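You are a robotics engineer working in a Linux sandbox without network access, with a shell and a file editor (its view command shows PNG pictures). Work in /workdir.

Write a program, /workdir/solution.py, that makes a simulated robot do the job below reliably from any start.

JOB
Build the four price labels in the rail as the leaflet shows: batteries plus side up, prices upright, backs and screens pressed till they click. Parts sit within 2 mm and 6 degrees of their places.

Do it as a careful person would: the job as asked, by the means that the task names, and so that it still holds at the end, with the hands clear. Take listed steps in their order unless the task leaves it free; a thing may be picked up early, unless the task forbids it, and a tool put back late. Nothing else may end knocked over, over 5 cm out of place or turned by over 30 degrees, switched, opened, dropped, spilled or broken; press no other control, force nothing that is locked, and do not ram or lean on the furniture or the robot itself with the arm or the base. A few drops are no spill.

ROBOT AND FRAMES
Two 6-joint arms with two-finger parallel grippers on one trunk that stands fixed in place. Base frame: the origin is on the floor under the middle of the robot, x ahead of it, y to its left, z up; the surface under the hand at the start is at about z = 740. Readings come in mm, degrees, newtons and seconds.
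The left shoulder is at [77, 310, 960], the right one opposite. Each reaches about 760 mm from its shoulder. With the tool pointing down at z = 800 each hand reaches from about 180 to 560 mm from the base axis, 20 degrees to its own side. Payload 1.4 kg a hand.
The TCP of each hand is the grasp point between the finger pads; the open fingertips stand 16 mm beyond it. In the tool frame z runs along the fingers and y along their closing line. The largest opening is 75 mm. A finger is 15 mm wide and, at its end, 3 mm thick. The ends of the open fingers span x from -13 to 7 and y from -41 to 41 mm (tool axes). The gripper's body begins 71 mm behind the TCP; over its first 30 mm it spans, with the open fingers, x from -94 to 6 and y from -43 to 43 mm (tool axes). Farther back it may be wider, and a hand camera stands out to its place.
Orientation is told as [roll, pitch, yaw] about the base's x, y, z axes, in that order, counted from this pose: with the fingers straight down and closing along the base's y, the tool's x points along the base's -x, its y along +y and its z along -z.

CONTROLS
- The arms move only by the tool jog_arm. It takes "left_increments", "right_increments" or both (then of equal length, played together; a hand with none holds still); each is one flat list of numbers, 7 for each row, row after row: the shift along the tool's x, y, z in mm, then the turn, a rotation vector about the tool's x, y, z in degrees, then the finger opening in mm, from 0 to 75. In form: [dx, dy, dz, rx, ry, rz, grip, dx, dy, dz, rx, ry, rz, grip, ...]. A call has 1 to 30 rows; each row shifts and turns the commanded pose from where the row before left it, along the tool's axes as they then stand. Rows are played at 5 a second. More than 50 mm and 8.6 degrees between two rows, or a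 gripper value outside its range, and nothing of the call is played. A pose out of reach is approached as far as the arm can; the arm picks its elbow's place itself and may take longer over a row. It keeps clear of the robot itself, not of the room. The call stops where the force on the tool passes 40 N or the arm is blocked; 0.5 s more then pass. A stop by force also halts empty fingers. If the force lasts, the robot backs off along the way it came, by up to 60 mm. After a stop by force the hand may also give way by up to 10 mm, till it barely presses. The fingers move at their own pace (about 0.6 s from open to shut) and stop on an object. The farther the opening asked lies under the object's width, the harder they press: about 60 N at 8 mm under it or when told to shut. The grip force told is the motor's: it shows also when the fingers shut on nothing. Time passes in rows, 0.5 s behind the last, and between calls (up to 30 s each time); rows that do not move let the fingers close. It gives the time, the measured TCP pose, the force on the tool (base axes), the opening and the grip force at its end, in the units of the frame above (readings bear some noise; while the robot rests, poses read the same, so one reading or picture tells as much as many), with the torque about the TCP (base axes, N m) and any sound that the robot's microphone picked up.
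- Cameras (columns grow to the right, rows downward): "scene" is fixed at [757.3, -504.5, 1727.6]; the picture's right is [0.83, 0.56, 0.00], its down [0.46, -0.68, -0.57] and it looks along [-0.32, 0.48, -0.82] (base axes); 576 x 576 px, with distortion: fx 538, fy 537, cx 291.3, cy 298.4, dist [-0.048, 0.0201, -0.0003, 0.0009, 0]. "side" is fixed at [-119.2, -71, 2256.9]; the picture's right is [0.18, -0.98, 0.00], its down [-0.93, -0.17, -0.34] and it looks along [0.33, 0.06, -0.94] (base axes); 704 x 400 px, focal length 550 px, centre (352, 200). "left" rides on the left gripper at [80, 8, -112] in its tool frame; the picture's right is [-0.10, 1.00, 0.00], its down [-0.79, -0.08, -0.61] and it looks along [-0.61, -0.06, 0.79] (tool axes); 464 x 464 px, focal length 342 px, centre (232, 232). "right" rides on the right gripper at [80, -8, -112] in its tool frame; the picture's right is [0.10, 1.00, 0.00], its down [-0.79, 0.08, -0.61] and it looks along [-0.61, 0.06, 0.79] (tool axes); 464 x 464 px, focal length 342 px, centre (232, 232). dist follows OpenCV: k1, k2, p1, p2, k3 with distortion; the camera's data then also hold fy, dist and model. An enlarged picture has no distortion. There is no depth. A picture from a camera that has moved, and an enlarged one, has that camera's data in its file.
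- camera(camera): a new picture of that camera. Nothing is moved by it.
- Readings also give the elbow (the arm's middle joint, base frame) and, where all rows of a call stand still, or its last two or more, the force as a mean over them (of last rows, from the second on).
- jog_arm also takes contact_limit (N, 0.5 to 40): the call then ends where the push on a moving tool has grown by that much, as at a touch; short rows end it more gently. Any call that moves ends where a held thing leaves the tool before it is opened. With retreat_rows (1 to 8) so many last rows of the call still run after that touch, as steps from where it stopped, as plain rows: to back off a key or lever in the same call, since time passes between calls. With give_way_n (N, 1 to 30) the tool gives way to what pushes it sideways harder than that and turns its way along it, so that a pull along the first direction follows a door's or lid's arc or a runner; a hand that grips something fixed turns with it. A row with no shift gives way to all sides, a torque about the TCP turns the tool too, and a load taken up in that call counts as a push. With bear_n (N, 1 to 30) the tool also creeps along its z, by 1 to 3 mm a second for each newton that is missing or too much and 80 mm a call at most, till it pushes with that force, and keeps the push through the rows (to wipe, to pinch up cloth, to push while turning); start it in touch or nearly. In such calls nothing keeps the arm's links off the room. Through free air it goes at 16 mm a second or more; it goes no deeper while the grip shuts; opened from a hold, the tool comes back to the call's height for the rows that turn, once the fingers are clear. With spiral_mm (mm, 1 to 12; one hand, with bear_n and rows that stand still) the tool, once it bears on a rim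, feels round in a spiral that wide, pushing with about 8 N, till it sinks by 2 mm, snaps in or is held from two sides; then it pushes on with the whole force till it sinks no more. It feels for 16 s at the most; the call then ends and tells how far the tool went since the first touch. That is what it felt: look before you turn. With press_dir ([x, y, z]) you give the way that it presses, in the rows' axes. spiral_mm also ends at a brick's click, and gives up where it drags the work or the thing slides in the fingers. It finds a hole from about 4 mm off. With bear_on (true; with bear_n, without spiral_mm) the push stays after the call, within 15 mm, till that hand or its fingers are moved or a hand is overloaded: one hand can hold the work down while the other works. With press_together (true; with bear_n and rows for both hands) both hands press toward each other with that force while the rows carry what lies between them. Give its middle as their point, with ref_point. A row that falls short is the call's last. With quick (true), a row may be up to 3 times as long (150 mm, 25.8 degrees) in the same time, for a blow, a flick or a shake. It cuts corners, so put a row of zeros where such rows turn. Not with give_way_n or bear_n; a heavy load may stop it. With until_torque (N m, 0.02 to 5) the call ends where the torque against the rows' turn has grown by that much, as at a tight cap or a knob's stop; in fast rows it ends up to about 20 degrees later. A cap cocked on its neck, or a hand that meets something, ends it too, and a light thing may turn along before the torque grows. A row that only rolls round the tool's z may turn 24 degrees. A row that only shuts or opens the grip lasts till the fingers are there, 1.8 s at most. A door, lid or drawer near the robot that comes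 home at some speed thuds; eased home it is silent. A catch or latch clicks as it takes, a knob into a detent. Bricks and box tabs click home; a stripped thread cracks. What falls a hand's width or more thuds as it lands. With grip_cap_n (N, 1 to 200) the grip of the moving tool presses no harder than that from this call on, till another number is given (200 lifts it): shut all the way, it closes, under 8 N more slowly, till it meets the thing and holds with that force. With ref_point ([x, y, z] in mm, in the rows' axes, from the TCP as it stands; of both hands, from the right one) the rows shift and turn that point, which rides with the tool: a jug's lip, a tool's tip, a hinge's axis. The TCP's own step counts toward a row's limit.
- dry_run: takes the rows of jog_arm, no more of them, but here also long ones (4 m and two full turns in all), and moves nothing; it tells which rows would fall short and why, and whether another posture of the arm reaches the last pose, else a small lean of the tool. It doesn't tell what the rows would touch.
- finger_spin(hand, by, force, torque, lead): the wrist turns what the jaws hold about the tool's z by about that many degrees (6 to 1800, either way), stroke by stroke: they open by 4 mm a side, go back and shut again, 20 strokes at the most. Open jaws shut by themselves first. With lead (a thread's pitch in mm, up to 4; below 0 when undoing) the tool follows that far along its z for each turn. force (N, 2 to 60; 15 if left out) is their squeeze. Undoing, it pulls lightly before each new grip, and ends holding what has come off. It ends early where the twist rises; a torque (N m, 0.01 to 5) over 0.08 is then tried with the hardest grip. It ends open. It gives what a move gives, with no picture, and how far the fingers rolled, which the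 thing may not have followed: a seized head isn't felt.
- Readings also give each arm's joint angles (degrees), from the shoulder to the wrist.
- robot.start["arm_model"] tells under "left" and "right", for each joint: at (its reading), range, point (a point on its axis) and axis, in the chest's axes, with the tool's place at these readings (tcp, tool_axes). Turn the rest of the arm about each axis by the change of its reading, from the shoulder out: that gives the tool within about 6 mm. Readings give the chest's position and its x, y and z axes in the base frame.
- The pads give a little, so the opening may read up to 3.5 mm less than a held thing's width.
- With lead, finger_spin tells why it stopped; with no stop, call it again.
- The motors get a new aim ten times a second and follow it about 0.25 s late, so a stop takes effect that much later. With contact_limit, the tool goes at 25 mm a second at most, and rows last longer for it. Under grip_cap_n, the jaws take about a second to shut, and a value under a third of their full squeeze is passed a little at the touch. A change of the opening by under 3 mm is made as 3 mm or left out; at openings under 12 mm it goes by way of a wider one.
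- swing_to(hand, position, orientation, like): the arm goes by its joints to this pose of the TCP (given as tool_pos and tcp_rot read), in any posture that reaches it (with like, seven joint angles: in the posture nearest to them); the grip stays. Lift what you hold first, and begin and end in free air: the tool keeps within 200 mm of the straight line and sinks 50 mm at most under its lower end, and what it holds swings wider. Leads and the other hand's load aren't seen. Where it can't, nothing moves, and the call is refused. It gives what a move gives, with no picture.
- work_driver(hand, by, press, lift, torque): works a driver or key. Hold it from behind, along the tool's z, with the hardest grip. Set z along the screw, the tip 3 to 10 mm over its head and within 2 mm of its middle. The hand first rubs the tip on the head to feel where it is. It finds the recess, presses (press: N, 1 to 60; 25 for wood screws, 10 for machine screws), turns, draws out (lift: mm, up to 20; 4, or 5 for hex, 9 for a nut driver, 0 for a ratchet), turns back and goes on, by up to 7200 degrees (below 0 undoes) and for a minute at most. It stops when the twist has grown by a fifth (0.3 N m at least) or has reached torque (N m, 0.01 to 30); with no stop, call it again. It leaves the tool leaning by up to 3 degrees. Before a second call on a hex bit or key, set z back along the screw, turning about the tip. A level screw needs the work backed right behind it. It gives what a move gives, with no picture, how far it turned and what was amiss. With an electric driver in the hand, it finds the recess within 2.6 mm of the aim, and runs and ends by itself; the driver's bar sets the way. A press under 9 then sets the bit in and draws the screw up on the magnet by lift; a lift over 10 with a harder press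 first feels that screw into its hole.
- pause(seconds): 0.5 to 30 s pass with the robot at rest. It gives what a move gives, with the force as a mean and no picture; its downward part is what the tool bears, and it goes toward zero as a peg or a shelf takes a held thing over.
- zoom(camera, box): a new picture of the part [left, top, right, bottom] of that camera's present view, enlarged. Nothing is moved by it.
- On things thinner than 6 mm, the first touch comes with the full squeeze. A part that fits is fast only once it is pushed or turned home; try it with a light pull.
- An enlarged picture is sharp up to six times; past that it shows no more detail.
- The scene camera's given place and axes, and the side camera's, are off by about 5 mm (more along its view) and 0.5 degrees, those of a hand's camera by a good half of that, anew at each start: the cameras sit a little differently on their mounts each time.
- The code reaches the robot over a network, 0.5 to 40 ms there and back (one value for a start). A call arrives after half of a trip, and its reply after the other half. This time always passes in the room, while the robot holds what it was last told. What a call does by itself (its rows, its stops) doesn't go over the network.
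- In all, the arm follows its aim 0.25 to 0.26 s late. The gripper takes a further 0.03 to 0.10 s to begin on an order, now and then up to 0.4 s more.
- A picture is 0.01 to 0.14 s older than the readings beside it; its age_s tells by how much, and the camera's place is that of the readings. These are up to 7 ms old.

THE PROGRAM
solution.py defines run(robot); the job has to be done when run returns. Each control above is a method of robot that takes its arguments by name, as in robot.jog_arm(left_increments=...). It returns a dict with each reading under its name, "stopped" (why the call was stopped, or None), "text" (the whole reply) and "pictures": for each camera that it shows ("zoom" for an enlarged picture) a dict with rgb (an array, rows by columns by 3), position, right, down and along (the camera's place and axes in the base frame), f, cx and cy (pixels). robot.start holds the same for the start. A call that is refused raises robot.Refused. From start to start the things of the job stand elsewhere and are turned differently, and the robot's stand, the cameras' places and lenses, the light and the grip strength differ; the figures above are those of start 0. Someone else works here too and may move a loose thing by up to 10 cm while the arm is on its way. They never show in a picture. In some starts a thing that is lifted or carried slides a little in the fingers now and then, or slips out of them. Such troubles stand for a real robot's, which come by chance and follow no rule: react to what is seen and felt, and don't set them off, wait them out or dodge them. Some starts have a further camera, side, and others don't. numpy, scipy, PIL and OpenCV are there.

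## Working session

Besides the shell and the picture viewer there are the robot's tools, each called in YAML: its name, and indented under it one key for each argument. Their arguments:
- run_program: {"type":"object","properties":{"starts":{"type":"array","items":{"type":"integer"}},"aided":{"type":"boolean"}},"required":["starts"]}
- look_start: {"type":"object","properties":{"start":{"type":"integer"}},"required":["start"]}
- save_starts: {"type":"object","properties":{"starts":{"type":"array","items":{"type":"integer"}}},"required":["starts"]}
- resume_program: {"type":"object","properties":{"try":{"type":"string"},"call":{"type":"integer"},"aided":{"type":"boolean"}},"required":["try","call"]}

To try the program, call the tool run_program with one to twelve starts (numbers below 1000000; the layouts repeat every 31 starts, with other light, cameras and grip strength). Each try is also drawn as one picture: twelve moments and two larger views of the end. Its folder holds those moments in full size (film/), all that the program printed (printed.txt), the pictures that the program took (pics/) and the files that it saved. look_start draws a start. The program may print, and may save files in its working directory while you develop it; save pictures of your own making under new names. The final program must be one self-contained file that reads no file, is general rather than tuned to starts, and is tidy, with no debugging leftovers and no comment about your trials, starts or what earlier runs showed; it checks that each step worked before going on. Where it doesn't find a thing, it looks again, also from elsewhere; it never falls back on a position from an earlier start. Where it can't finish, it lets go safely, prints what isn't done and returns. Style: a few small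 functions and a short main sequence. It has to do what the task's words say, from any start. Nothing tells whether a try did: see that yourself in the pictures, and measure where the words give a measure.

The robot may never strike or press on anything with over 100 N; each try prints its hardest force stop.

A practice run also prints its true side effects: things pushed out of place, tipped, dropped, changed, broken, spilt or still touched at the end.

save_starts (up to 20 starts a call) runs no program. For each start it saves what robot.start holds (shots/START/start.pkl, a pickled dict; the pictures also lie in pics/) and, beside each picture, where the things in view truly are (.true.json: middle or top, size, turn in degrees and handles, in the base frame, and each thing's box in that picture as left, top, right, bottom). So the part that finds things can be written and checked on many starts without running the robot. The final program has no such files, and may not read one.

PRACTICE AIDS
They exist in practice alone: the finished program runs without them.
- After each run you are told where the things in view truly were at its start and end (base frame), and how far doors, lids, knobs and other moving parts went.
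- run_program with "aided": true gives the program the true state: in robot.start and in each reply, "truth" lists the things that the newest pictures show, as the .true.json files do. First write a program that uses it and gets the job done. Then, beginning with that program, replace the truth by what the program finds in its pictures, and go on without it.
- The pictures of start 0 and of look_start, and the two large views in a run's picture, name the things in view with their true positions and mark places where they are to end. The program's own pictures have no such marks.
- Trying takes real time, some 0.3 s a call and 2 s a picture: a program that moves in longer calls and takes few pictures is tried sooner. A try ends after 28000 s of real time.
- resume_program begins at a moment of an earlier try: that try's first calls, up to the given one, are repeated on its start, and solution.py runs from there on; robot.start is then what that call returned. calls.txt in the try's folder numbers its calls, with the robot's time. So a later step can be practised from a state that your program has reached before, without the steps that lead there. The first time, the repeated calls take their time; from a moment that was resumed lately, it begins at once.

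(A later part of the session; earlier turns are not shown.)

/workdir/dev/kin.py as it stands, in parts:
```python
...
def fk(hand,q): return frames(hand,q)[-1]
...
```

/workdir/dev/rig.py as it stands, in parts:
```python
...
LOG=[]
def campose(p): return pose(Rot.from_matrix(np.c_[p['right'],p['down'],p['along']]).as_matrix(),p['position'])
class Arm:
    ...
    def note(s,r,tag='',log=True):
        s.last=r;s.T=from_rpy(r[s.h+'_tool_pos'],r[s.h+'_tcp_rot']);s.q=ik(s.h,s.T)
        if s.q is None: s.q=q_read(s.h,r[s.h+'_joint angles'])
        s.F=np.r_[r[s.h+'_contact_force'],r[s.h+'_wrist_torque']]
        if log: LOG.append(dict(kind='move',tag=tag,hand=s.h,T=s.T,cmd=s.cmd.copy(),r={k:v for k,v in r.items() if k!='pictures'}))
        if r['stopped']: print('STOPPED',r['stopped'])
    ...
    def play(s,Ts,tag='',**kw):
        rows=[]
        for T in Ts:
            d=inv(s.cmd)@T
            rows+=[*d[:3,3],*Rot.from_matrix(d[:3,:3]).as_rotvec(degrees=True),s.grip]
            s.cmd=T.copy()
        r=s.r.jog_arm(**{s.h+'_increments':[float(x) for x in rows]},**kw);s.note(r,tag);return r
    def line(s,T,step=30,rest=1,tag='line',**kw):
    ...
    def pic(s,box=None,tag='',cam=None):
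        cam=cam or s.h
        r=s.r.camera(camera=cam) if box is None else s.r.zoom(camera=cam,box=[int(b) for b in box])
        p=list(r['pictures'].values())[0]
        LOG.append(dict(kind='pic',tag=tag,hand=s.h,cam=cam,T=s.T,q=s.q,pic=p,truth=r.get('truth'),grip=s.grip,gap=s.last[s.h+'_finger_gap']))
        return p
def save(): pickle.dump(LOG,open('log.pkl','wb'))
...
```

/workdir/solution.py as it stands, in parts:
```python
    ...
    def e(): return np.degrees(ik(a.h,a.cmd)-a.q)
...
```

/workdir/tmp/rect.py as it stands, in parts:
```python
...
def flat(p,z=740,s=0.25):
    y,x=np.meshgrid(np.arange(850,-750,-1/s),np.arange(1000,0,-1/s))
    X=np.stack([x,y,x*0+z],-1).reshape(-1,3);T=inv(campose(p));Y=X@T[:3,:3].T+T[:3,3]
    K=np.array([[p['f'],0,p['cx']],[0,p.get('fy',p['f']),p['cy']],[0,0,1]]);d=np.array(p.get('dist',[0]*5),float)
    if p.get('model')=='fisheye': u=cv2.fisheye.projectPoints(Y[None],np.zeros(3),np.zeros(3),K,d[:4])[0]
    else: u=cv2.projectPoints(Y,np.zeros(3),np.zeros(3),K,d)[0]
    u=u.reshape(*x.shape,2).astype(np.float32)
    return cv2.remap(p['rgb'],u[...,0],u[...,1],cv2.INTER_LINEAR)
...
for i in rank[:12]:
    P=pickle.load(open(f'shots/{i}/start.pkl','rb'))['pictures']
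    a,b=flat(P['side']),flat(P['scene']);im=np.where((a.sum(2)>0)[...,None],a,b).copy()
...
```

View /workdir/tmp/m.png

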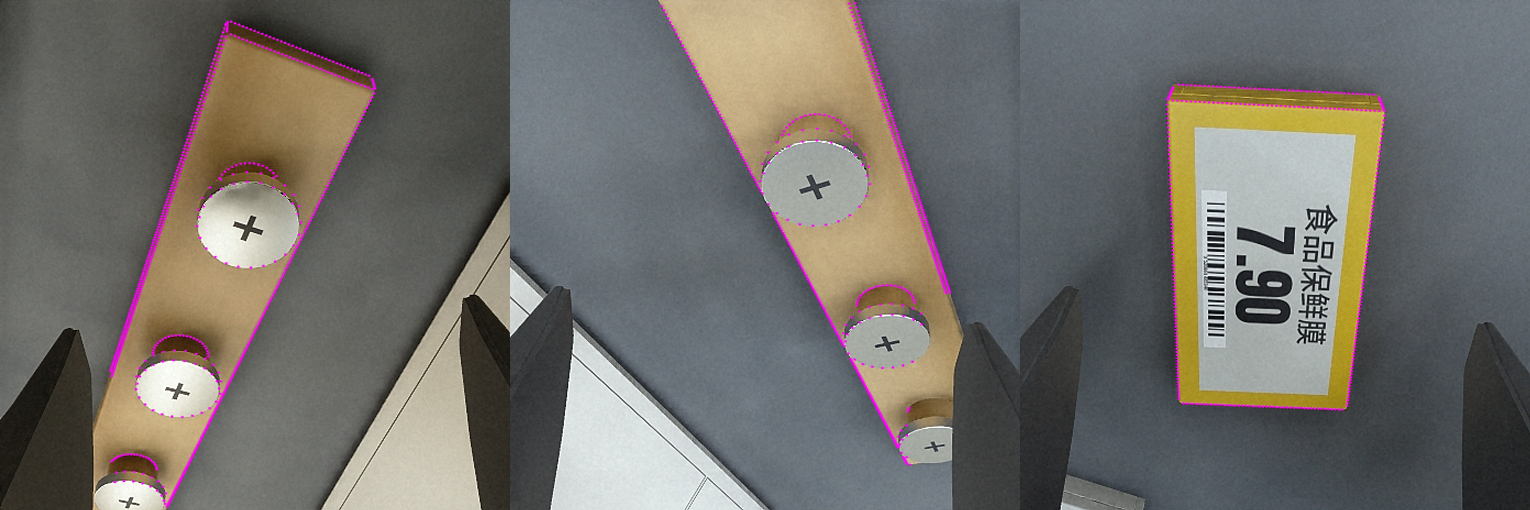

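```bash
mkdir -p /workdir/src; cd /workdir; cat > src/a_geometry.py <<'E'
"""Build the four price labels in the rail: first the backs, then the batteries, then the screens."""
from itertools import product

import cv2
import numpy as np
from scipy.spatial import ConvexHull
from scipy.spatial.transform import Rotation


class Mishap(Exception):
    """A step did not come out as it should."""


# ---------------------------------------------------------------- poses (4 x 4 matrices, mm)

def pose(axes=np.eye(3), place=(0, 0, 0)):
    T = np.eye(4)
    T[:3, :3], T[:3, 3] = axes, place
    return T


def shift(x=0, y=0, z=0):
    return pose(place=(x, y, z))


def turn(axis, degrees):
    i, j = {"x": (1, 2), "y": (2, 0), "z": (0, 1)}[axis]
    T, angle = np.eye(4), np.radians(degrees)
    T[i, i] = T[j, j] = np.cos(angle)
    T[j, i], T[i, j] = np.sin(angle), -np.sin(angle)
    return T


def inv(T):
    return pose(T[:3, :3].T, -T[:3, :3].T @ T[:3, 3])


def apply(T, points):
    return points @ T[:3, :3].T + T[:3, 3]


def twist(v):
    """The pose of a shift and a rotation vector in degrees."""
    return pose(Rotation.from_rotvec(v[3:], degrees=True).as_matrix(), v[:3])


def untwist(T):
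    return np.r_[T[:3, 3], Rotation.from_matrix(T[:3, :3]).as_rotvec(degrees=True)]


def heading(v):
    return np.degrees(np.arctan2(v[1], v[0]))


def unit(v):
    return v / np.linalg.norm(v, axis=-1, keepdims=True)


def grid(*axes):
    return np.array(list(product(*axes)), float)


def span(size):
    return -size / 2, size / 2


def box(length, width, low, high):
    return grid(span(length), span(width), (low, high))


def cylinder(radius, low, high, x=0):
    return np.array([(x + radius * np.cos(a), radius * np.sin(a), z)
                     for a in np.radians(range(0, 360, 12)) for z in (low, high)])


E
cat > src/b_shapes.py <<'E'
# ---------------------------------------------------------------- models of the things

class Shape:
    """Convex solids, each given as (corners, edge radius), with sample points along their edges."""

    def __init__(self, solids, step=1.5):
        self.corners = np.vstack([corners for corners, _ in solids])
        self.planes, rows = [], []
        for index, (corners, radius) in enumerate(solids):
            hull = ConvexHull(corners)
            normals = hull.equations[:, :3]
            self.planes.append(np.unique(hull.equations.round(6), axis=0))
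            for (face, corner), other in np.ndenumerate(hull.neighbors):
                one, two = normals[face], normals[other]
                if other > face and one @ two < 0.94:
                    a, b = corners[np.delete(hull.simplices[face], corner)]
                    count = max(1, int(np.linalg.norm(b - a) / step))
                    core = a - radius * (one + two) / (1 + one @ two)
                    rows += [np.r_[core + (b - a) * (k + 0.5) / count, unit(b - a), one, two, radius, index]
                             for k in range(count)]
        self.points, self.tangents, self.one, self.two, self.radius, self.solid = np.hsplit(
            np.array(rows), (3, 6, 9, 12, 13))

    def distance(self, points):
        return min((points @ p[:, :3].T + p[:, 3]).max(1).min() for p in self.planes)

    def hides(self, points, eye, margin, owner=-1):
        """Which of the points lie behind a solid, grown by the margin, other than their own."""
        hidden = np.zeros(len(points), bool)
        for index, planes in enumerate(self.planes):
            rate = (eye - points) @ planes[:, :3].T + 1e-9
            cross = (margin - points @ planes[:, :3].T - planes[:, 3]) / rate
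            enter, leave = np.where(rate < 0, cross, 0).max(1), np.where(rate > 0, cross, 1).min(1)
            hidden |= (enter.clip(0, None) < leave.clip(None, 1)) & (owner != index)
        return hidden

    def outline(self, eye):
        """Where the edges show from this eye, and which of them face it."""
        ray, middle = unit(eye - self.points), unit(self.one + self.two)
        one, two = (ray * self.one).sum(1), (ray * self.two).sum(1)
        rim = unit(np.cross(self.tangents, ray))
        rim *= np.sign((rim * middle).sum(1, keepdims=True))
        return self.points + self.radius * np.where((one * two < 0)[:, None], rim, middle), np.maximum(one, two) > 0.02


TABLE = 740
LABELS = {"green": (64, -150), "white": (88, -46), "red": (52, 52), "yellow": (76, 144)}  # length, place in the rail
POSTS = (-90, -30, 30, 90)  # along the battery board
POST_TOP = 17


def rail_shape():
    solids = [(box(400, 80, 0, 10), 2), (box(391.5, 58.2, 8, 16), 1.3)]
    wall = [(0.45, 16), (0.45, 20), (2.45, 22), (3.9, 22), (3.9, 16)]
    for (length, at), side in product(LABELS.values(), (1, -1)):
        solids.append((np.array([(at + x, side * (22 + d), z) for x in span(length + 8) for d, z in wall]), 0))
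        solids.append((np.array([(at + side * (length / 2 + d), y, z) for y in span(45) for d, z in wall]), 0))
    return Shape(solids, 2)


def back_shape(length):
    rib = apply(shift(length / 2 - 5), np.r_[box(4, 38, 15, 19), box(4, 34, 19, 21)])
    clip = np.array([(x, y, z) for y in span(7.8) for x, z in ((12.55, 18), (14, 20), (15.5, 20), (15.5, 18))])
    return Shape([(box(length, 44, 0.3, 15), 1.5)] + [(apply(turn("z", a), rib), 0) for a in (0, 180)]
                 + [(apply(turn("z", a), clip), 0) for a in (-36, 0, 36, 144, 180, 216)])


def screen_shape(length):
    return Shape([(box(length, 44, 0, 12), 0.8)], 1)


def battery_shape():
    return Shape([(cylinder(12.25, 0, 5), 0.3)])


def board_shape():
    return Shape([(box(250, 36, 0, 7), 0.7)] + [(cylinder(8.4, 7, POST_TOP, x), 0) for x in POSTS], 2)


def leaflet_shape():
    return Shape([(np.r_[box(420, 193, 0, 1), grid(span(420), [96], [265])], 0)], 5)


def fingers(gap, sections):
    """The corners of both fingers from sections of (z, least x, thickness)."""
    one = np.vstack([grid((x, 6.4), (gap / 2, gap / 2 + thickness), [z]) for z, x, thickness in sections])
    return [(one, 0), (one * (1, -1, 1), 0)]


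FINGER = [(15.6, -4.7, 2.8), (-2, -20.2, 5.9), (-50, -55, 34)]


def hand_shape(gap):
    body = grid((-94, 6), (-75, 75), (-100, -66))
    return Shape(fingers(gap, FINGER[:2]) + fingers(gap, FINGER[1:]) + [(body, 0)], 12)


class Thing:
    """Something on the table; its pose is that of the middle of its underside."""

    def __init__(self, kind, shape, colour=None, place=None):
        self.kind, self.shape, self.colour, self.pose = kind, shape, colour, place

    def __str__(self):
        return f"{self.colour} label's {self.kind}" if self.colour else self.kind


E
cat > src/c_vision.py <<'E'
# ---------------------------------------------------------------- fitting models to pictures

def sample(image, pixels):
    pixels = pixels.astype(np.float32)
    return cv2.remap(image, pixels[..., 0], pixels[..., 1], cv2.INTER_LINEAR, borderMode=cv2.BORDER_REPLICATE)


class View:
    """A picture with its camera's pose and what stands in its way, as (shape, pose, margin)."""

    def __init__(self, picture, camera, blockers):
        self.rgb, self.focal, self.camera, self.blockers = picture["rgb"], picture["f"], camera, blockers
        self.centre = np.array([picture["cx"], picture["cy"]]) - 0.5
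        self.soft = cv2.GaussianBlur(np.sqrt(self.rgb.astype(np.float32) / 255), (0, 0), 0.8)

    def pixels(self, points):
        seen = apply(inv(self.camera), points)
        return seen[..., :2] / np.maximum(seen[..., 2:], 1) * self.focal + self.centre

    def scale(self, point):
        return self.focal / np.linalg.norm(point - self.camera[:3, 3])

    def shows(self, points, but=None):
        pixels = self.pixels(points)
        shown = ((pixels > 2) & (pixels < np.array(self.rgb.shape[1::-1]) - 3)).all(-1)
        for shape, place, margin in self.blockers:
            if shape is not but:
                local = inv(place)
                shown[shown] = ~shape.hides(apply(local, points[shown]), apply(local, self.camera[:3, 3]), margin)
        return shown

    def edges(self, shape, place):
        """The visible edge points of a shape and their directions, in its own frame."""
        eye = apply(inv(place), self.camera[:3, 3])
        points, shown = shape.outline(eye)
        shown[shown] = self.shows(apply(place, points[shown]), shape)
        shown[shown] = ~shape.hides(points[shown], eye, -0.15, shape.solid[shown, 0])
        return points[shown], shape.tangents[shown]

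    def project(self, place, points, tangents):
        pixels = self.pixels(apply(place, points))
        return pixels, unit(self.pixels(apply(place, points + 0.1 * tangents)) - pixels + 1e-9)

    def nearest_edges(self, pixels, along, reach):
        """Across each pixel: the direction searched, the way to the nearest edge and that edge's weight."""
        across = along @ [[0, 1], [-1, 0]]
        steps = np.arange(-int(2 * reach) - 3, int(2 * reach) + 4)
        profile = sum(sample(self.soft, (pixels + k * along)[:, None] + steps[:, None] * across[:, None])
                      for k in (-3, -1.5, 0, 1.5, 3)) / 5
        slope = np.linalg.norm(profile[:, 2:] - profile[:, :-2], axis=2)
        a, b, c, steps = slope[:, :-2], slope[:, 1:-1], slope[:, 2:], steps[2:-2]
        merit = (b >= a) * (b > c) * b / (b + 0.04) * np.exp(-0.5 * (steps / reach) ** 2)
        best = np.arange(len(pixels)), merit.argmax(1)
        a, b, c, found = a[best], b[best], c[best], merit[best] > 0
        offset = steps[best[1]] + found * 0.5 * (a - c) / np.minimum(a - 2 * b + c, -1e-6)
        return across, offset, found * b ** 2 / (b ** 2 + 0.03 ** 2)


def refine(view, shape, guess, doubt, reaches=(3, 2, 1.4, 1, 0.7, 0.5, 0.5)):
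    """Pull a shape's edges onto the picture's; gives its pose and the share of the edges that match."""
    prior, change, place, pivot = np.diag(1 / np.square(doubt)), np.zeros(6), guess, None
    for number, reach in enumerate(reaches):
        if number % 2 == 0:
            points, tangents = view.edges(shape, place)
        if len(points) < 12:
            return guess, 0
        pivot = shift(*points.mean(0)) if pivot is None else pivot
        reach = max(1.3, reach * view.scale((guess @ pivot)[:3, 3]))
        pixels, along = view.project(place, points, tangents)
        across, offset, weight = view.nearest_edges(pixels, along, reach)
        nudged = [apply(guess @ pivot @ twist(change + e) @ inv(pivot), points) for e in np.eye(6) * 1e-3]
        slopes = ((view.pixels(np.array(nudged)) - pixels) * across).sum(2) / 1e-3
        step = np.zeros(6)
        for _ in range(4):
            trust = weight / (1 + ((offset - step @ slopes) / (0.6 * reach)) ** 2) ** 2 / (1.5 * reach) ** 2
            step = np.linalg.solve(slopes * trust @ slopes.T + prior, slopes @ (trust * offset) - prior @ change)
        change += step
        place = guess @ pivot @ twist(change) @ inv(pivot)
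    return place, np.mean(weight * np.exp(-0.5 * ((offset - step @ slopes) / (0.6 * reach)) ** 2))


def search(view, shape, guess, reach, turns, step, keep=5):
    """The likeliest poses of a shape when it is slid in its own plane and turned by each of the turns."""
    points, tangents = view.edges(shape, guess)
    if len(points) < 12:
        return []
    chosen = np.unique(np.linspace(0, len(points) - 1, 250).astype(int))
    points, tangents, pivot = points[chosen], tangents[chosen], shift(*points.mean(0))
    gx, gy = cv2.Sobel(view.soft, -1, 1, 0) / 4, cv2.Sobel(view.soft, -1, 0, 1) / 4
    grain = np.stack([(gy * gy - gx * gx).sum(2), -2 * (gx * gy).sum(2)], -1)
    grain /= (gx * gx + gy * gy).sum(2, keepdims=True) + 0.04 ** 2
    grain = cv2.GaussianBlur(grain, (0, 0), max(0.7, 0.6 * step * view.scale((guess @ pivot)[:3, 3])))
    steps = np.arange(-reach, reach + step / 2, step)
    slides, found = grid(steps, steps, [0]), []
    for turned in turns:
        place = guess @ pivot @ turned @ inv(pivot)
        dx, dy = view.project(place, points, tangents)[1].T
        pixels = view.pixels(apply(place, points) + (slides @ place[:3, :3].T)[:, None])
        score = (sample(grain, pixels) * np.c_[dx * dx - dy * dy, 2 * dx * dy]).sum((1, 2)).reshape(len(steps), -1)
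        peaks = np.flatnonzero(score == cv2.dilate(score, np.ones((3, 3))))
        found += [(score.flat[k], place @ shift(*slides[k])) for k in peaks]
    return [place for _, place in sorted(found, key=lambda item: -item[0])[:keep]]


def yaws(most, step=2.5):
    return [turn("z", a) for a in np.arange(-most, most + step / 2, step)]


LOOSE = (8, 8, 8, 4, 4, 4)  # doubts about a pose: mm along and degrees about its axes


def fit(view, shape, guess, reach=0, turns=(np.eye(4),), doubt=LOOSE, step=1.2):
    starts = search(view, shape, guess, reach, turns, step) if reach else [guess]
    return max((refine(view, shape, start, doubt) for start in starts), key=lambda r: r[1], default=(guess, 0))


E
cat > src/d_arm.py <<'E'
# ---------------------------------------------------------------- the arms

DOWN = turn("y", 180)  # the tool pointing down
SHOULDERS = {"left": (60, 300, 960), "right": (60, -300, 960)}
# The joints: base, shoulder, elbow, wrist pitch, wrist roll and spin, each with its place and axis.
LINKS = [((0, 0, 0), "z"), ((20, 0, 0), "y"), ((0, 0, 264), "y"), ((-60, 0, 245), "y"), ((0, 0, 74), "x"), ((0, 0, 0), "z")]
FLANGE = shift(44, 0, 166.3)
LIMITS = np.array([(-120, -80, 30, -82, -82, -110), (120, 110, 165, 82, 82, 110)])
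STIFFNESS = np.array([80, 80, 80, 10, 10, 10]) * 1000  # N mm per radian
FRICTION = np.array([0.33, 1.3, 0.7, 0.6, 0.5, 0.62])  # degrees by which a turning joint trails its aim
SIDESTEP = np.array([0.6, 0, 0.7, -0.7, -1.3, 1.3])  # keeps every joint turning during an approach


def frames(hand, joints):
    chain = [shift(*SHOULDERS[hand])]
    for (place, axis), angle in zip(LINKS, joints):
        chain.append(chain[-1] @ shift(*place) @ turn(axis, angle))
    return chain[1:] + [chain[-1] @ FLANGE]


def forward(hand, joints):
    return frames(hand, joints)[-1]


def inverse(hand, tool):
    wrist = (tool @ inv(FLANGE))[:3, 3] - SHOULDERS[hand]
    base = heading(wrist)
    pitch, roll, spin = Rotation.from_matrix((turn("z", -base) @ tool)[:3, :3]).as_euler("YXZ", degrees=True)
    out, up = np.hypot(*wrist[:2]) - 20 - 74 * np.sin(np.radians(pitch)), wrist[2] - 74 * np.cos(np.radians(pitch))
    upper, fore = 264, np.hypot(60, 245)
    bend = np.arccos(np.clip((out ** 2 + up ** 2 - upper ** 2 - fore ** 2) / (2 * upper * fore), -1, 1))
    shoulder = heading((up, out)) - heading((upper + fore * np.cos(bend), fore * np.sin(bend)))
    elbow = np.degrees(bend) + heading((245, 60))
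    return np.array([base, shoulder, elbow, pitch % 360 - shoulder - elbow, roll, spin])


def jacobian(hand, joints, point):
    """The motion of a point on the tool (mm and radians) for a radian of each joint."""
    axes = [(T[:3, "xyz".index(axis)], T[:3, 3]) for T, (_, axis) in zip(frames(hand, joints), LINKS)]
    return np.array([np.r_[np.cross(axis, point - origin), axis] for axis, origin in axes]).T


def leeway(hand, tool):
    """By how many degrees the joints stay within their limits at this pose."""
    joints = inverse(hand, tool)
    return min((joints - LIMITS[0]).min(), (LIMITS[1] - joints).min())


def camera_pose(picture):
    axes = Rotation.from_matrix(np.c_[picture["right"], picture["down"], picture["along"]])
    return pose(axes.as_matrix(), picture["position"])


class Arm:
    """One arm, driven in joint angles so that the joints' friction and give can be made up for."""

    def __init__(self, robot, hand):
        self.robot, self.hand, self.gap, self.held = robot, hand, 75, None
        self.zero = np.zeros(6)  # what the joints' readings lack
        self.trail = np.zeros(6)  # how far the aim leads the joints
        self.sag = np.zeros(6)  # the part of that lead which is not friction
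        self.note(robot.start)
        self.aim, self.goal = self.read, self.joints
        self.told_mount = self.mount = inv(self.read) @ camera_pose(robot.start["pictures"][hand])

    @property
    def joints(self):
        return inverse(self.hand, self.read) + self.zero

    @property
    def pose(self):
        return forward(self.hand, self.joints)

    def note(self, reply):
        self.reply, self.opening = reply, reply[self.hand + "_finger_gap"]
        axes = Rotation.from_euler("xyz", reply[self.hand + "_tcp_rot"], degrees=True).as_matrix()
        self.read = pose(axes, reply[self.hand + "_tool_pos"]) @ DOWN

    def swing(self, tool):
        """Let the robot find its own way to a pose, after which the aim is known."""
        joints = inverse(self.hand, tool) - self.zero
        aim, sign = forward(self.hand, joints), np.sign(SHOULDERS[self.hand][1])
        like = [-sign * joints[0], joints[1], 0, joints[2], joints[3], 90 - sign * joints[4], -sign * joints[5]]
        angles = Rotation.from_matrix((aim @ DOWN)[:3, :3]).as_euler("xyz", degrees=True)
        self.note(self.robot.swing_to(hand=self.hand, position=aim[:3, 3].tolist(), orientation=angles.tolist(),
                                      like=[float(a) for a in like]))
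        self.aim, self.goal = aim, joints + self.zero

    def play(self, aims):
        """Send the joints' aims as rows; gives the robot's reply in words."""
        rows, text = [], ""
        for joints in aims:
            target = forward(self.hand, joints - self.zero)
            way = untwist(inv(self.aim) @ target)
            count = int(max(np.linalg.norm(way[:3]) / 48, np.linalg.norm(way[3:]) / 8.3)) + 1
            for left in range(count, 0, -1):
                step = untwist(inv(self.aim) @ target) / left
                self.aim = self.aim @ twist(step)
                rows += [*step.tolist(), float(self.gap)]
        for first in range(0, len(rows), 210):
            self.note(self.robot.jog_arm(**{self.hand + "_increments": rows[first:first + 210]}))
            text += self.reply["text"]
            if self.reply["stopped"]:
                self.aim, self.goal = self.read, self.joints
                raise Mishap(f"the {self.hand} arm was stopped: {self.reply['stopped']}")
        return text

    def lead(self, path):
        """The aims that make the joints follow a path against their friction."""
        aims = []
        for joints in path:
            way, self.goal = joints - self.goal, joints
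            self.trail = np.where(np.abs(way) > 0.05, np.sign(way) * FRICTION + self.sag, self.trail)
            aims.append(joints + self.trail)
        return aims

    def line(self, start, end, step):
        """Joint angles along the TCP's straight way between two poses, eased in and out."""
        first, last = inverse(self.hand, start), inverse(self.hand, end)
        way = untwist(inv(start) @ end)
        count = int(max(np.linalg.norm(way[:3]) / step, np.abs(last - first).max() / 7)) + 2
        shares = np.cumsum([1] + [2] * (count - 2) + [1]) / (2 * count - 2)
        return [inverse(self.hand, pose(forward(self.hand, first + share * (last - first))[:3, :3],
                                        start[:3, 3] + share * (end - start)[:3, 3])) for share in shares]

    def move(self, tool, step=20):
        self.play(self.lead(self.line(forward(self.hand, self.goal), tool, step)))

    def approach(self, tool, rise=14):
        """Come down onto a pose, always the same way, so that what is missed once is made up for next time."""
        end = inverse(self.hand, tool)
        start = inverse(self.hand, shift(z=rise) @ tool)
        start += SIDESTEP * (-1 if start[2] < end[2] else 1) ** np.array([0, 0, 1, 1, 0, 0])
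        self.goal = self.joints
        way_up = self.line(self.pose, forward(self.hand, start), 20)
        self.play(self.lead(way_up + [start + share * (end - start) for share in (0, 0.35, 0.65, 0.85, 1, 1)]))
        miss = (end - self.joints).clip(-FRICTION, FRICTION)
        self.sag, self.trail = (self.sag + miss).clip(-FRICTION, FRICTION), self.trail + miss

    def push(self, stages):
        """Go on through stages of (pose, downward force in N); gives the robot's reply in words."""
        aims = []
        for tool, force in stages:
            self.goal = inverse(self.hand, tool)
            give = np.degrees(-force * jacobian(self.hand, self.goal, tool[:3, 3])[2] / STIFFNESS)
            aims.append(self.goal + self.trail + give)
        return self.play(aims)

    def grip(self, gap):
        self.gap = gap
        self.play([inverse(self.hand, self.aim) + self.zero] * 3)

    def level(self, place, height):
        """Correct the joints' zero so that a thing seen at this pose lies level at this height."""
        before, slopes = self.pose, jacobian(self.hand, self.joints, place[:3, 3])[2:5]
        miss = [height - place[2, 3], place[1, 2], -place[0, 2]]
        change = np.degrees(slopes.T @ np.linalg.solve(slopes @ slopes.T + np.diag([400, 0.02, 0.02]), miss))
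        self.zero, self.goal = self.zero + change, self.goal + change
        return self.pose @ inv(before)

    def look(self, things=(), window=None):
        """A view through the hand's camera, or through a window of its picture."""
        reply = self.robot.zoom(camera=self.hand, box=window) if window else self.robot.camera(camera=self.hand)
        picture, = reply["pictures"].values()
        self.read = camera_pose(picture) @ inv(self.told_mount)
        blockers = [(thing.shape, thing.pose, 0.5) for thing in things if thing.pose is not None]
        return View(picture, self.pose @ self.mount, blockers + [(hand_shape(self.opening), self.pose, 1.5)])

    def calibrate(self):
        """Find where the camera truly sits from the fingertips in its picture."""
        view = self.look(window=[110, 100, 354, 344])
        tips = Shape(fingers(self.opening, FINGER[:2]), 0.5)
        view.blockers = [(Shape(fingers(self.opening, [(-1.5, -20, 6), (-3, -20, 6)]), 50), self.pose, 1)]
        place, match = max((fit(view, tips, self.pose @ shift(z=z), 12, doubt=(8, 8, 8, 0.02, 0.02, 0.02), step=0.8)
                            for z in (-6, 0, 6)), key=lambda result: result[1])
        if match > 0.45:
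            self.mount = inv(place) @ view.camera
        return match


E
cat > build.sh <<'E'
#!/bin/bash
# joins the sections into dev/main.py
cd /workdir; cat src/*.py > dev/main.py
E
chmod +x build.sh; ./build.sh
cat > tmp/t1.py <<'E'
import sys,time,pickle;sys.path.insert(0,'/workdir/dev')
from main import *
import kin
np.set_printoptions(precision=2,suppress=True,linewidth=200)
q=np.array([20,30,70,60,10,40.]);print(np.abs(forward('left',q)-kin.fk('left',np.radians(q))).max(),inverse('left',forward('left',q)))
t=time.time();r=rail_shape();print(len(r.points),time.time()-t)
t=time.time();hand_shape(40);print(time.time()-t)
class R:
    def __init__(s,e,L,i):
        s.e=e;mv=[x for x in L[:i] if x['kind']=='move' and x['hand']==e['hand']][-1]
        full=[x for x in L if x['kind']=='pic' and x['tag']=='home' and x['hand']==e['hand']][0]
        s.start={**mv['r'],'pictures':{e['hand']:e['pic']}}
    def zoom(s,**k): return {'pictures':{'zoom':s.e['pic']}}
for s in (0,7,2,10,13,20):
    L=pickle.load(open(f'runs/009_start{s}/log.pkl','rb'))
    for ids in ((4,8),(13,17)):
        o=[]
        for i in ids:
            a=Arm(R(L[i],L,i),L[i]['hand']);t=time.time();m=a.calibrate();o+=['%.2f'%m,a.mount[:3,3]]
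        print(s,a.hand,*o,'%.1f s'%(time.time()-t))
E
python tmp/t1.py
```

```text
5.684341886080802e-14 [20. 30. 70. 60. 10. 40.]
4588 0.07213997840881348
0.004378080368041992
0 left 0.86 [  80.48    5.45 -112.66] 0.74 [  80.7     5.45 -113.09] 0.4 s
0 right 0.89 [  81.03   -6.47 -112.83] 0.82 [  81.04   -6.61 -113.09] 0.4 s
7 left 0.60 [  80.98   13.21 -111.02] 0.63 [  81.06   13.41 -111.25] 0.4 s
7 right 0.52 [  76.52   -8.12 -107.5 ] 0.45 [  76.76   -8.15 -107.95] 0.4 s
2 left 0.62 [  81.58   11.19 -112.01] 0.64 [  81.75   11.24 -112.22] 0.3 s
2 right 0.72 [  76.74   -7.43 -109.62] 0.78 [  76.58   -7.37 -109.48] 0.4 s
10 left 0.51 [  79.26    3.91 -107.75] 0.52 [  79.03    3.84 -107.96] 0.3 s
10 right 0.48 [  83.53   -9.93 -108.76] 0.42 [  79.04   -7.8  -110.79] 0.4 s
13 left 0.71 [  77.35    8.95 -113.36] 0.72 [  77.06    9.1  -113.27] 0.4 s
13 right 0.80 [  78.61   -7.   -111.83] 0.86 [  78.36   -6.72 -111.32] 0.3 s
20 left 0.60 [  79.07    7.14 -109.63] 0.69 [  78.93    6.97 -109.84] 0.3 s
20 right 0.82 [  81.91  -10.05 -114.98] 0.64 [  81.99  -10.1  -115.09] 0.3 s
```

```bash
cd /workdir; cat > tmp/m9.py <<'E'
import pickle,sys,numpy as np,cv2
from PIL import Image
def get(s,i): return pickle.load(open(f'runs/009_start{s}/log.pkl','rb'))[i]
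ims=[get(s,i)['pic']['rgb'][80:330] for s,i in ((10,13),(7,13),(7,4))]
Image.fromarray(np.hstack(ims)).save('tmp/m.png')
E
python tmp/m9.py
```

```text
(no output)
```

View /workdir/tmp/m.png

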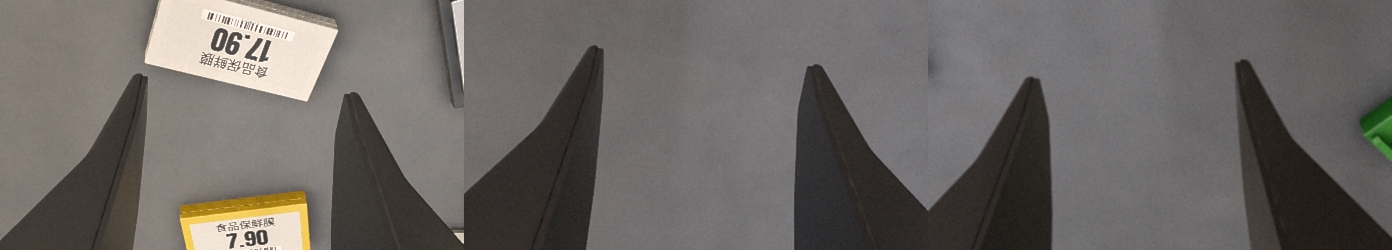

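```bash
cd /workdir; sed -i 's/doubt=(8, 8, 8, 0.02, 0.02, 0.02)/doubt=(8, 8, 8, 0.4, 0.2, 0.4)/' src/d_arm.py; ./build.sh; sed -i "s/o+=\['%.2f'%m,a.mount\[:3,3\]\]/o+=['%.2f'%m,untwist(inv(a.told_mount)@a.mount)]/" tmp/t1.py; python tmp/t1.py | tail -12
```

```text
0 left 0.79 [-0.94  1.1  -2.05  0.    0.03 -0.06] 0.74 [-1.52  1.42 -2.14 -0.    0.05 -0.07] 0.4 s
0 right 0.89 [ 0.21  0.5  -1.9   0.   -0.03  0.07] 0.83 [ 0.42  0.87 -2.07 -0.   -0.05  0.11] 0.4 s
7 left 0.60 [ 6.37 -0.41 -0.9  -0.    0.01 -0.09] 0.64 [ 6.38 -0.29 -1.23 -0.    0.07 -0.18] 0.4 s
7 right 0.52 [-2.43  0.52  4.35  0.    0.04  0.  ] 0.45 [-2.31  0.66  3.77 -0.   -0.01  0.07] 0.4 s
2 left 0.62 [ 3.7  -1.54 -2.84  0.    0.02  0.02] 0.64 [ 3.69 -1.52 -3.14  0.01  0.04  0.01] 0.4 s
2 right 0.72 [-0.33  2.78  3.87 -0.    0.03  0.  ] 0.78 [-0.13  2.78  4.02  0.   -0.04  0.02] 0.4 s
10 left 0.52 [-4.05 -0.08  3.43 -0.01 -0.04 -0.22] 0.53 [-4.    0.28  3.4  -0.02 -0.03 -0.18] 0.4 s
10 right 0.48 [-1.49 -5.15 -1.28  0.    0.01 -0.02] 0.42 [0. 0. 0. 0. 0. 0.] 0.4 s
13 left 0.71 [ 2.06  6.32  0.1  -0.01 -0.06 -0.08] 0.73 [ 1.86  6.07  0.22 -0.01 -0.02 -0.15] 0.4 s
13 right 0.80 [ 0.28  0.96 -0.2   0.    0.02 -0.03] 0.86 [ 0.3   1.01  0.46  0.    0.03 -0.01] 0.3 s
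20 left 0.60 [-1.74  0.58  1.62  0.01  0.05  0.1 ] 0.71 [-1.89  0.87  1.39  0.01  0.04  0.19] 0.4 s
20 right 0.82 [-1.06  0.74 -4.83  0.01  0.02 -0.12] 0.65 [-1.03  0.76 -4.87  0.01  0.01 -0.13] 0.4 s
```

```bash
cd /workdir; sed -i 's/if match > 0.45:/if match > 0.33:/' src/d_arm.py; cat > src/f_job.py <<'E'
# ---------------------------------------------------------------- the job

SEAT = {"back": 16, "battery": 31, "screen": 31}  # height of a part's underside in the finished label
RIM = {"back": 6, "battery": 5, "screen": 6}  # height of the guides round its seat
TIPS = {"back": 8, "battery": -0.5, "screen": 4}  # height of the fingertips over its underside in a grasp
WIDTH = {"back": 44, "battery": 24.5, "screen": 44}
ALIKE = {"back": (0, 180), "battery": range(0, 360, 15), "screen": (0,)}  # turns that leave a part the same
TILTS = (0, 10, 20, 30, 40, -10, -20)
WINDOW = [82, 20, 382, 320]  # the part of a hand's picture round the fingertips
HOVER = 40
CAMERA_AND_WRIST = np.r_[grid((55, 105), (-35, 0, 35), (-135, -90)), grid((-80, -10), (-36, 36), (-130, -180, -240))]


def grasp(kind, side, tilt):
    """The tool's pose in the frame of a part that it holds across its width."""
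    tool = turn("z", side) @ turn("y", -tilt) @ DOWN @ shift(-2, 0, -12)
    return shift(z=TIPS[kind] - apply(tool, grid((-5, 7), [0], [16]))[:, 2].min()) @ tool


def hull(gap):
    return np.r_[hand_shape(gap).points, CAMERA_AND_WRIST]


class Bench:
    """The table with all that is known to be on it, and the steps of the work."""

    def __init__(self, robot):
        self.arms = [Arm(robot, hand) for hand in SHOULDERS]
        self.rail, self.board = Thing("rail", rail_shape()), Thing("battery board", board_shape())
        self.leaflet = Thing("leaflet", leaflet_shape())
        self.parts = ([Thing("back", back_shape(length), colour) for colour, (length, _) in LABELS.items()]
                      + [Thing("battery", battery_shape(), colour) for colour in LABELS]
                      + [Thing("screen", screen_shape(length), colour) for colour, (length, _) in LABELS.items()])
        self.things = [self.rail, self.board, self.leaflet] + self.parts
        self.done = []

    def seat(self, part):
        return self.rail.pose @ shift(LABELS[part.colour][1], 0, SEAT[part.kind])

    def room(self, points, but=None):
        """How far these points stay from the things on the table."""
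        return min(thing.shape.distance(apply(inv(thing.pose), points))
                   for thing in self.things if thing.pose is not None and thing is not but)

    # ---- moving about

    def home(self, arm):
        return shift(290, SHOULDERS[arm.hand][1], TABLE + 200) @ DOWN

    def travel(self, arm, goal, part=None):
        """Take the hand to a pose over the top of things, with the other arm out of its way."""
        for other in self.arms:
            if other is not arm and np.linalg.norm((other.pose - self.home(other))[:3, 3]) > 30:
                self.route(other, self.home(other))
        self.route(arm, goal, part)

    def route(self, arm, goal, part=None):
        points = hull(arm.opening) if part is None else np.r_[hull(arm.opening), apply(arm.held, part.shape.corners)]
        here = forward(arm.hand, arm.goal)
        start, end = (shift(z=max(0, TABLE + 58 - apply(T, points)[:, 2].min())) @ T for T in (here, goal))
        middle = shift(330, (start[1, 3] + end[1, 3]) / 2, TABLE + 130) @ DOWN
        for stops in ([start, end], [start, middle, end]):
            across = [joints for a, b in zip(stops, stops[1:]) for joints in arm.line(a, b, 35)]
            poses = [forward(arm.hand, joints) for joints in across]
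            least = min(15, *(self.room(apply(T, points), part) - 3 for T in (start, end)))
            if all(leeway(arm.hand, T) > -8 and self.room(apply(T, points), part) > least for T in poses):
                break
        up = arm.line(here, start, 20) if start[2, 3] > here[2, 3] + 2 else []
        down = arm.line(end, goal, 20) if end[2, 3] > goal[2, 3] + 2 else []
        arm.play(arm.lead(up + across + down + [inverse(arm.hand, goal)] * 2))

    def settle(self, arm, tool):
        for _ in range(3):
            arm.approach(tool)
            if np.linalg.norm((arm.pose - tool)[:3, 3]) < 1.2:
                return

    # ---- looking closely

    def sight(self, arm, view, thing, reach, height=TABLE):
        """Measure a thing that lies level near its known place, and level the arm's readings by it."""
        place, match = fit(view, thing.shape, thing.pose, reach, yaws(5 if reach > 8 else 0))
        if match < 0.4:
            raise Mishap(f"the {thing} is not where it was expected")
        correction = arm.level(place, height)
        view.camera, thing.pose = correction @ view.camera, correction @ place
        return correction

    def sight_held(self, arm, view, part):
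        pitches = [turn("y", a) for a in (-8, -4, 0, 4, 8)]
        doubt = (4, 1, 3, 0.6, 4, 0.6)
        place, match = max((fit(view, part.shape, arm.pose @ arm.held @ shift(z=z), 6, pitches, doubt, 0.8)
                            for z in (-3, 0, 3)), key=lambda result: result[1])
        if match < 0.4:
            raise Mishap(f"the {part} is not seen in the fingers")
        part.pose, arm.held = place, inv(arm.pose) @ place

    # ---- planning

    def grasps(self, part, place, turns, among=None):
        """The grasps that work on a part at this pose, as {(arm, side, tilt): (cost, turn of the part)}."""
        points, found = hull(WIDTH[part.kind] + 14), {}
        for key, turned in product(among or product(self.arms, (0, 180), TILTS), turns):
            arm, side, tilt = key
            tool = place @ turn("z", turned) @ grasp(part.kind, side, tilt)
            spare = min(leeway(arm.hand, tool), leeway(arm.hand, shift(z=HOVER + 10) @ tool))
            if spare > 0:
                hand = apply(tool, points)
                high = hand[hand[:, 2] > place[2, 3] + 16]
                room = min(self.room(high, part), self.room(hand, part) + 6 if turns != (0,) else 99)
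                cost = (tilt / 15) ** 2 + max(0, 2 - spare / 6) + max(0, 12 - room) / 2
                if room > 2 and cost < found.get(key, (np.inf,))[0]:
                    found[key] = cost, turned
        return found

    def plan(self, part):
        """How to take the part next: (arm, the tool's pose in the part's frame, where to put it down or None)."""
        picks = self.grasps(part, part.pose, ALIKE[part.kind])
        puts = self.grasps(part, self.seat(part), (0,))
        ways = [(picks[key][0] + 2 * puts[key][0], key, None) for key in picks if key in puts]
        if not ways:
            raise Mishap(f"no way to take the {part}")
        _, (arm, side, tilt), spot = min(ways, key=lambda way: way[0])
        part.pose = part.pose @ turn("z", picks[arm, side, tilt][1])
        return arm, grasp(part.kind, side, tilt), spot

    # ---- handling

    def pick(self, arm, part, grip):
        arm.gap = WIDTH[part.kind] + 14
        self.travel(arm, shift(z=HOVER) @ part.pose @ grip)
        view = arm.look(self.things, WINDOW)
        if part.kind == "battery":
            before = self.board.pose
            self.sight(arm, view, self.board, 20)
            part.pose, match = fit(view, part.shape, self.board.pose @ inv(before) @ part.pose, 6, doubt=(4, 4, 0.3, 0.1, 0.1, 0.01))
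        else:
            self.sight(arm, view, part, 20)
        self.settle(arm, part.pose @ grip)
        arm.grip(0)
        if abs(arm.opening - WIDTH[part.kind] + 1) > 3.5:
            raise Mishap(f"the fingers missed the {part}")
        held = inv(arm.pose) @ part.pose
        arm.held = shift(y=-held[1, 3]) @ pose(inv(grip)[:3, :3], held[:3, 3])

    def align(self, arm, part):
        """Hold the part just over its seat, going by sight."""
        self.travel(arm, shift(z=RIM[part.kind] + 20) @ self.seat(part) @ inv(arm.held), part)
        for attempt in range(5):
            view = arm.look([thing for thing in self.things if thing is not part], WINDOW)
            self.sight_held(arm, view, part)
            view.blockers.append((part.shape, part.pose, 1))
            part.pose = self.sight(arm, view, self.rail, 4 if attempt else 25) @ part.pose
            for done in self.done:
                done.pose = self.seat(done)
            goal = self.seat(part) @ shift(z=RIM[part.kind] + 4)
            miss = untwist(inv(goal) @ part.pose)
            if (np.abs(miss) < (1, 1, 2.5, 1.5, 1.5, 1.2)).all():
                return
            self.settle(arm, goal @ inv(arm.held))
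        raise Mishap(f"the {part} can't be lined up with its seat")

    def insert(self, arm, part):
        tool = self.seat(part) @ inv(arm.held)
        stages = [(shift(z=z) @ tool, 0) for z in np.arange(RIM[part.kind] + 2, -2, -2)]
        arm.push(stages + [(tool, 3), (tool, 5)])
        for force in (10, 16, 22, 28, 34) if part.kind != "battery" else ():
            if "click" in arm.push([(tool, force - 3), (tool, force), (tool, force)]):
                break
        arm.push([(tool, 8), (tool, 0)])
        arm.grip(WIDTH[part.kind] + 10)
        arm.held = None
        arm.move(shift(z=25) @ tool)

    def inspect(self, arm, part):
        """How far the part lies from its seat."""
        part.pose = self.seat(part)
        view = arm.look(self.things, WINDOW)
        self.sight(arm, view, self.rail, 4)
        part.pose, match = fit(view, part.shape, self.seat(part), 4)
        return untwist(inv(self.seat(part)) @ part.pose), match
E
cat > dev/harness.py <<'E'
"""development wrapper: logging and truth"""
import sys,time,pickle,traceback
import numpy as np
import main as M
from main import *
np.set_printoptions(precision=2,suppress=True,linewidth=200)
LOG=[];ROBOT=None;TRUTH={};T0=time.time()
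class Spy:
    def __init__(s,r): s.r=r;s.start=r.start;s.Refused=r.Refused;s.t=0;s.n=0;s.pics=0;s.take(r.start)
    def take(s,r):
        s.t=r.get('time',s.t)
        if r.get('truth'): s.truth=r['truth']
    def __getattr__(s,k):
        if k=='truth': return []
        f=getattr(s.r,k)
        def g(**kw):
            r=f(**kw);s.n+=1;s.take(r);s.pics+=k in('camera','zoom')
            if k not in('camera','zoom'):
                extra=[l for l in r['text'].split('\n') if l and not l.startswith(('time','left','right','chest'))]
                if extra or r['stopped']: say('  reply',r['stopped'],extra)
            return r
        return g
def say(*a): print('[%d %.0f]'%(ROBOT.n,ROBOT.t),*a)
def wrap(obj,name,after):
    f=getattr(obj,name)
    def g(*a,**k):
        r=f(*a,**k);after(r,*a,**k);return r
    setattr(obj,name,g)
def truth_pose(t): return shift(t['centre'][0],t['centre'][1],t['foot_top_z'][0])@turn('z',t['yaw'])
def name_of(p): return {'rail':'label rail','battery':'coin battery'}.get(p.kind,f'{p.colour} label {p.kind}' if p.colour else p.kind)
def from_truth(b,truth):
    cells=[t for t in truth if 'coin' in t['name']]
    D={t['name']:t for t in truth}
    for p in b.things:
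        if p.kind=='battery': continue
        if name_of(p) in D: p.pose=truth_pose(D[name_of(p)])
    cells.sort(key=lambda t:apply(inv(b.rail.pose),np.array(t['centre']))[0])
    for p,t in zip([p for p in b.parts if p.kind=='battery'],cells): p.pose=truth_pose(t)
def true_miss(b,p):
    D=[t for t in ROBOT.truth if t['name']==name_of(p)];r=[t for t in ROBOT.truth if t['name']=='label rail']
    if not D or not r: return None
    seat=truth_pose(r[0])@shift(LABELS[p.colour][1],0,SEAT[p.kind])
    t=min(D,key=lambda t:np.linalg.norm(t['centre']-seat[:3,3]))
    return apply(inv(seat),truth_pose(t)[:3,3]),t['yaw']-r[0]['yaw'],t['tilt']
def start(robot,verbose=True):
    global ROBOT
    ROBOT=Spy(robot);M.say=say
    def fitted(r,view,shape,guess,*a,**k):
        LOG.append(dict(n=ROBOT.n,view=view,cam=view.camera.copy(),blockers=list(view.blockers),shape=shape,guess=guess,args=a,kw=k,place=r[0],match=r[1]))
    wrap(M,'fit',fitted)
    if verbose:
        wrap(Arm,'approach',lambda r,a,tool,**k:say('  approach miss',untwist(inv(tool)@a.pose),'sag',a.sag))
        wrap(Arm,'push',lambda r,a,st:say('  push',st[-1][1],'off',untwist(inv(st[-1][0])@a.pose),'F',a.reply[a.hand+'_contact_force']))
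        wrap(Bench,'sight',lambda r,b,a,v,t,*x:say('  sight',t,'%.2f'%LOG[-1]['match'],untwist(inv(LOG[-1]['guess'])@LOG[-1]['place']),'zero',a.zero))
        wrap(Bench,'sight_held',lambda r,b,a,v,p:say('  held %.2f'%max(e['match'] for e in LOG[-3:]),untwist(a.held@DOWN),'over seat',untwist(inv(b.seat(p))@p.pose)))
    return ROBOT
def finish():
    for e in LOG: e['view'].soft=None
    pickle.dump(LOG,open('fits.pkl','wb'));say('pictures',ROBOT.pics,'real %.0f s'%(time.time()-T0))
E
cat > solution.py <<'E'
import sys; sys.path.insert(0,'/workdir/dev')
from harness import *
import harness as H
def run(robot):
    robot=start(robot);b=Bench(robot);from_truth(b,robot.start['truth'])
    try:
        for a in b.arms: a.swing(b.home(a));say('calib',a.calibrate())
        for p in b.parts[:4]:
            try: a,g,_=b.plan(p)
            except Mishap as e: say(e);continue
            say('==',p,a.hand,untwist(g@DOWN))
            b.pick(a,p,g);say('opening',a.opening)
            b.align(a,p);b.insert(a,p);say('inspect',*b.inspect(a,p),'true',true_miss(b,p));b.done.append(p)
    except Exception: traceback.print_exc(file=sys.stdout)
    finally: finish()
E
./build.sh
```

```text
(no output)
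```

run_program:
  starts: [2]
  aided: true

```text
start 2: the program ran to its end; ended at 46 s after 23 calls; force stops 0; side effects: el back green is still touched; picture: runs/012_start2/film.png
truly, at the start (base frame, mm): label rail middle [421.0, 92.0, 751.0], turned -90.0 degrees; coin battery middle [501.0, 118.0, 759.0], turned -84.0 degrees; coin battery middle [507.0, 58.0, 759.0], turned -84.0 degrees; coin battery middle [514.0, -2.0, 759.0], turned -84.0 degrees; coin battery middle [521.0, -61.0, 759.0], turned -84.0 degrees; green label back middle [313.0, 577.0, 751.0], turned 114.0 degrees; green label screen middle [500.0, -184.0, 746.0], turned 24.0 degrees; white label back middle [508.0, 277.0, 751.0], turned -76.0 degrees; white label screen middle [307.0, -87.0, 746.0], turned 108.0 degrees; red label back middle [281.0, 224.0, 751.0], turned -127.0 degrees; red label screen middle [364.0, -340.0, 746.0], turned 56.0 degrees; yellow label back middle [440.0, 441.0, 751.0], turned 16.0 degrees; yellow label screen middle [326.0, -223.0, 746.0], turned 130.0 degrees; battery board middle [511.0, 28.0, 748.0], turned -84.0 degrees; leaflet middle [698.0, 90.0, 873.0], turned -81.0 degrees
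truly, at the end (base frame, mm): label rail middle [421.0, 92.0, 751.0], turned -90.0 degrees; coin battery middle [501.0, 118.0, 759.0], turned -84.0 degrees; coin battery middle [507.0, 58.0, 759.0], turned -84.0 degrees; coin battery middle [514.0, -2.0, 759.0], turned -84.0 degrees; coin battery middle [521.0, -61.0, 759.0], turned -84.0 degrees; green label back middle [422.0, 242.0, 775.0], turned -90.0 degrees; green label screen middle [500.0, -184.0, 746.0], turned 24.0 degrees; white label back middle [508.0, 277.0, 751.0], turned -76.0 degrees; white label screen middle [307.0, -87.0, 746.0], turned 108.0 degrees; red label back middle [281.0, 224.0, 751.0], turned -127.0 degrees; red label screen middle [364.0, -340.0, 746.0], turned 56.0 degrees; yellow label back middle [440.0, 441.0, 751.0], turned 16.0 degrees; yellow label screen middle [326.0, -223.0, 746.0], turned 130.0 degrees; battery board middle [511.0, 28.0, 748.0], turned -84.0 degrees; leaflet middle [698.0, 90.0, 873.0], turned -81.0 degrees; end cap middle [393.0, -607.0, 754.0], turned 0.0 degrees
6.    1.16  1.74 -1.   -1.82 -1.32] zero [0.   0.14 0.54 1.09 1.05 0.01]
[7 11]   approach miss [ 0.53  1.5   0.05 -0.27  0.04  0.12] sag [ 0.    0.06 -0.14 -0.17  0.1  -0.12]
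[8 13]   approach miss [-0.15 -1.25  0.82  0.12 -0.26 -0.06] sag [ 0.14 -0.04 -0.13  0.16  0.26  0.09]
[9 15]   approach miss [ 0.07 -0.53 -0.14 -0.07  0.14  0.22] sag [ 0.17 -0.23  0.22 -0.14  0.17 -0.11]
[10 17] opening 42.9
[13 27]   held 0.76 [ 1.09  0.14 24.18  0.06  0.23  0.11] over seat [ 1.43 -1.28 25.07 -0.5  -0.28 -0.13]
[13 27]   sight rail 0.70 [  4.88 -11.72  -1.88   0.1   -0.95  -1.85] zero [ 0.   -0.45  0.55  1.98  0.18 -0.01]
[14 30]   approach miss [ 0.11 -2.5   1.98  0.33 -0.19 -0.26] sag [ 0.12 -0.28 -0.21  0.07 -0.09  0.1 ]
[15 33]   approach miss [ 0.49  0.41 -0.24 -0.16  0.1   0.05] sag [ 0.1  -0.2  -0.3   0.21  0.04  0.02]
[16 33]   held 0.75 [ 1.02  0.04 24.23  0.1   0.12  0.  ] over seat [-1.13  1.76 10.12  0.15 -0.04  0.05]
[16 33]   sight rail 0.74 [ 1.04  0.07  0.39 -0.17 -0.12  0.07] zero [ 0.   -0.41  0.52  1.86  0.   -0.  ]
[17 36]   approach miss [ 0.78 -0.31 -0.28  0.1  -0.08 -0.19] sag [-0.06 -0.15 -0.29  0.07 -0.06  0.05]
[18 36]   held 0.74 [ 0.95  0.04 24.31  0.09  0.06 -0.02] over seat [-1.3   1.38 10.26 -0.08 -0.13  0.19]
[18 36]   sight rail 0.73 [ 0.19 -0.04 -0.04 -0.05 -0.06 -0.01] zero [ 0.   -0.43  0.5   1.85 -0.07 -0.  ]
[19 39]   approach miss [-0.47  0.31 -0.59 -0.07  0.12  0.08] sag [ 0.06 -0.12 -0.19 -0.01  0.07  0.09]
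[20 39]   held 0.75 [ 1.21  0.09 24.03  0.09  0.25 -0.06] over seat [-0.33  1.72 10.69  0.02  0.3  -0.04]
[20 39]   sight rail 0.74 [ 0.01  0.23 -0.1   0.07  0.05  0.01] zero [ 0.   -0.44  0.52  1.91 -0.01 -0.  ]
[21 42]   approach miss [-0.75 -0.66  0.31  0.31  0.17  0.05] sag [ 0.23 -0.35  0.07 -0.39  0.15  0.22]
[22 42]   held 0.74 [ 1.28  0.12 23.95  0.11  0.3  -0.05] over seat [-0.03  1.05  9.48 -0.35  0.17 -0.06]
[22 42]   sight rail 0.73 [-0.16 -0.13  0.07 -0.03 -0.01  0.02] zero [ 0.   -0.43  0.51  1.88 -0.03 -0.  ]
[23 46]   approach miss [ 0.48 -0.14 -0.3  -0.29 -0.29 -0.04] sag [ 0.07  0.02 -0.41  0.08 -0.05  0.1 ]
Traceback (most recent call last):
  File "solution.py", line 13, in run
    b.align(a,p);b.insert(a,p);say('inspect',*b.inspect(a,p),'true',true_miss(b,p));b.done.append(p)
    ~~~~~~~^^^^^
  File "/workdir/dev/main.py", line 639, in align
    raise Mishap(f"the {part} can't be lined up with its seat")
main.Mishap: the green label's back can't be lined up with its seat
[23 46] pictures 8 real 39 s
```

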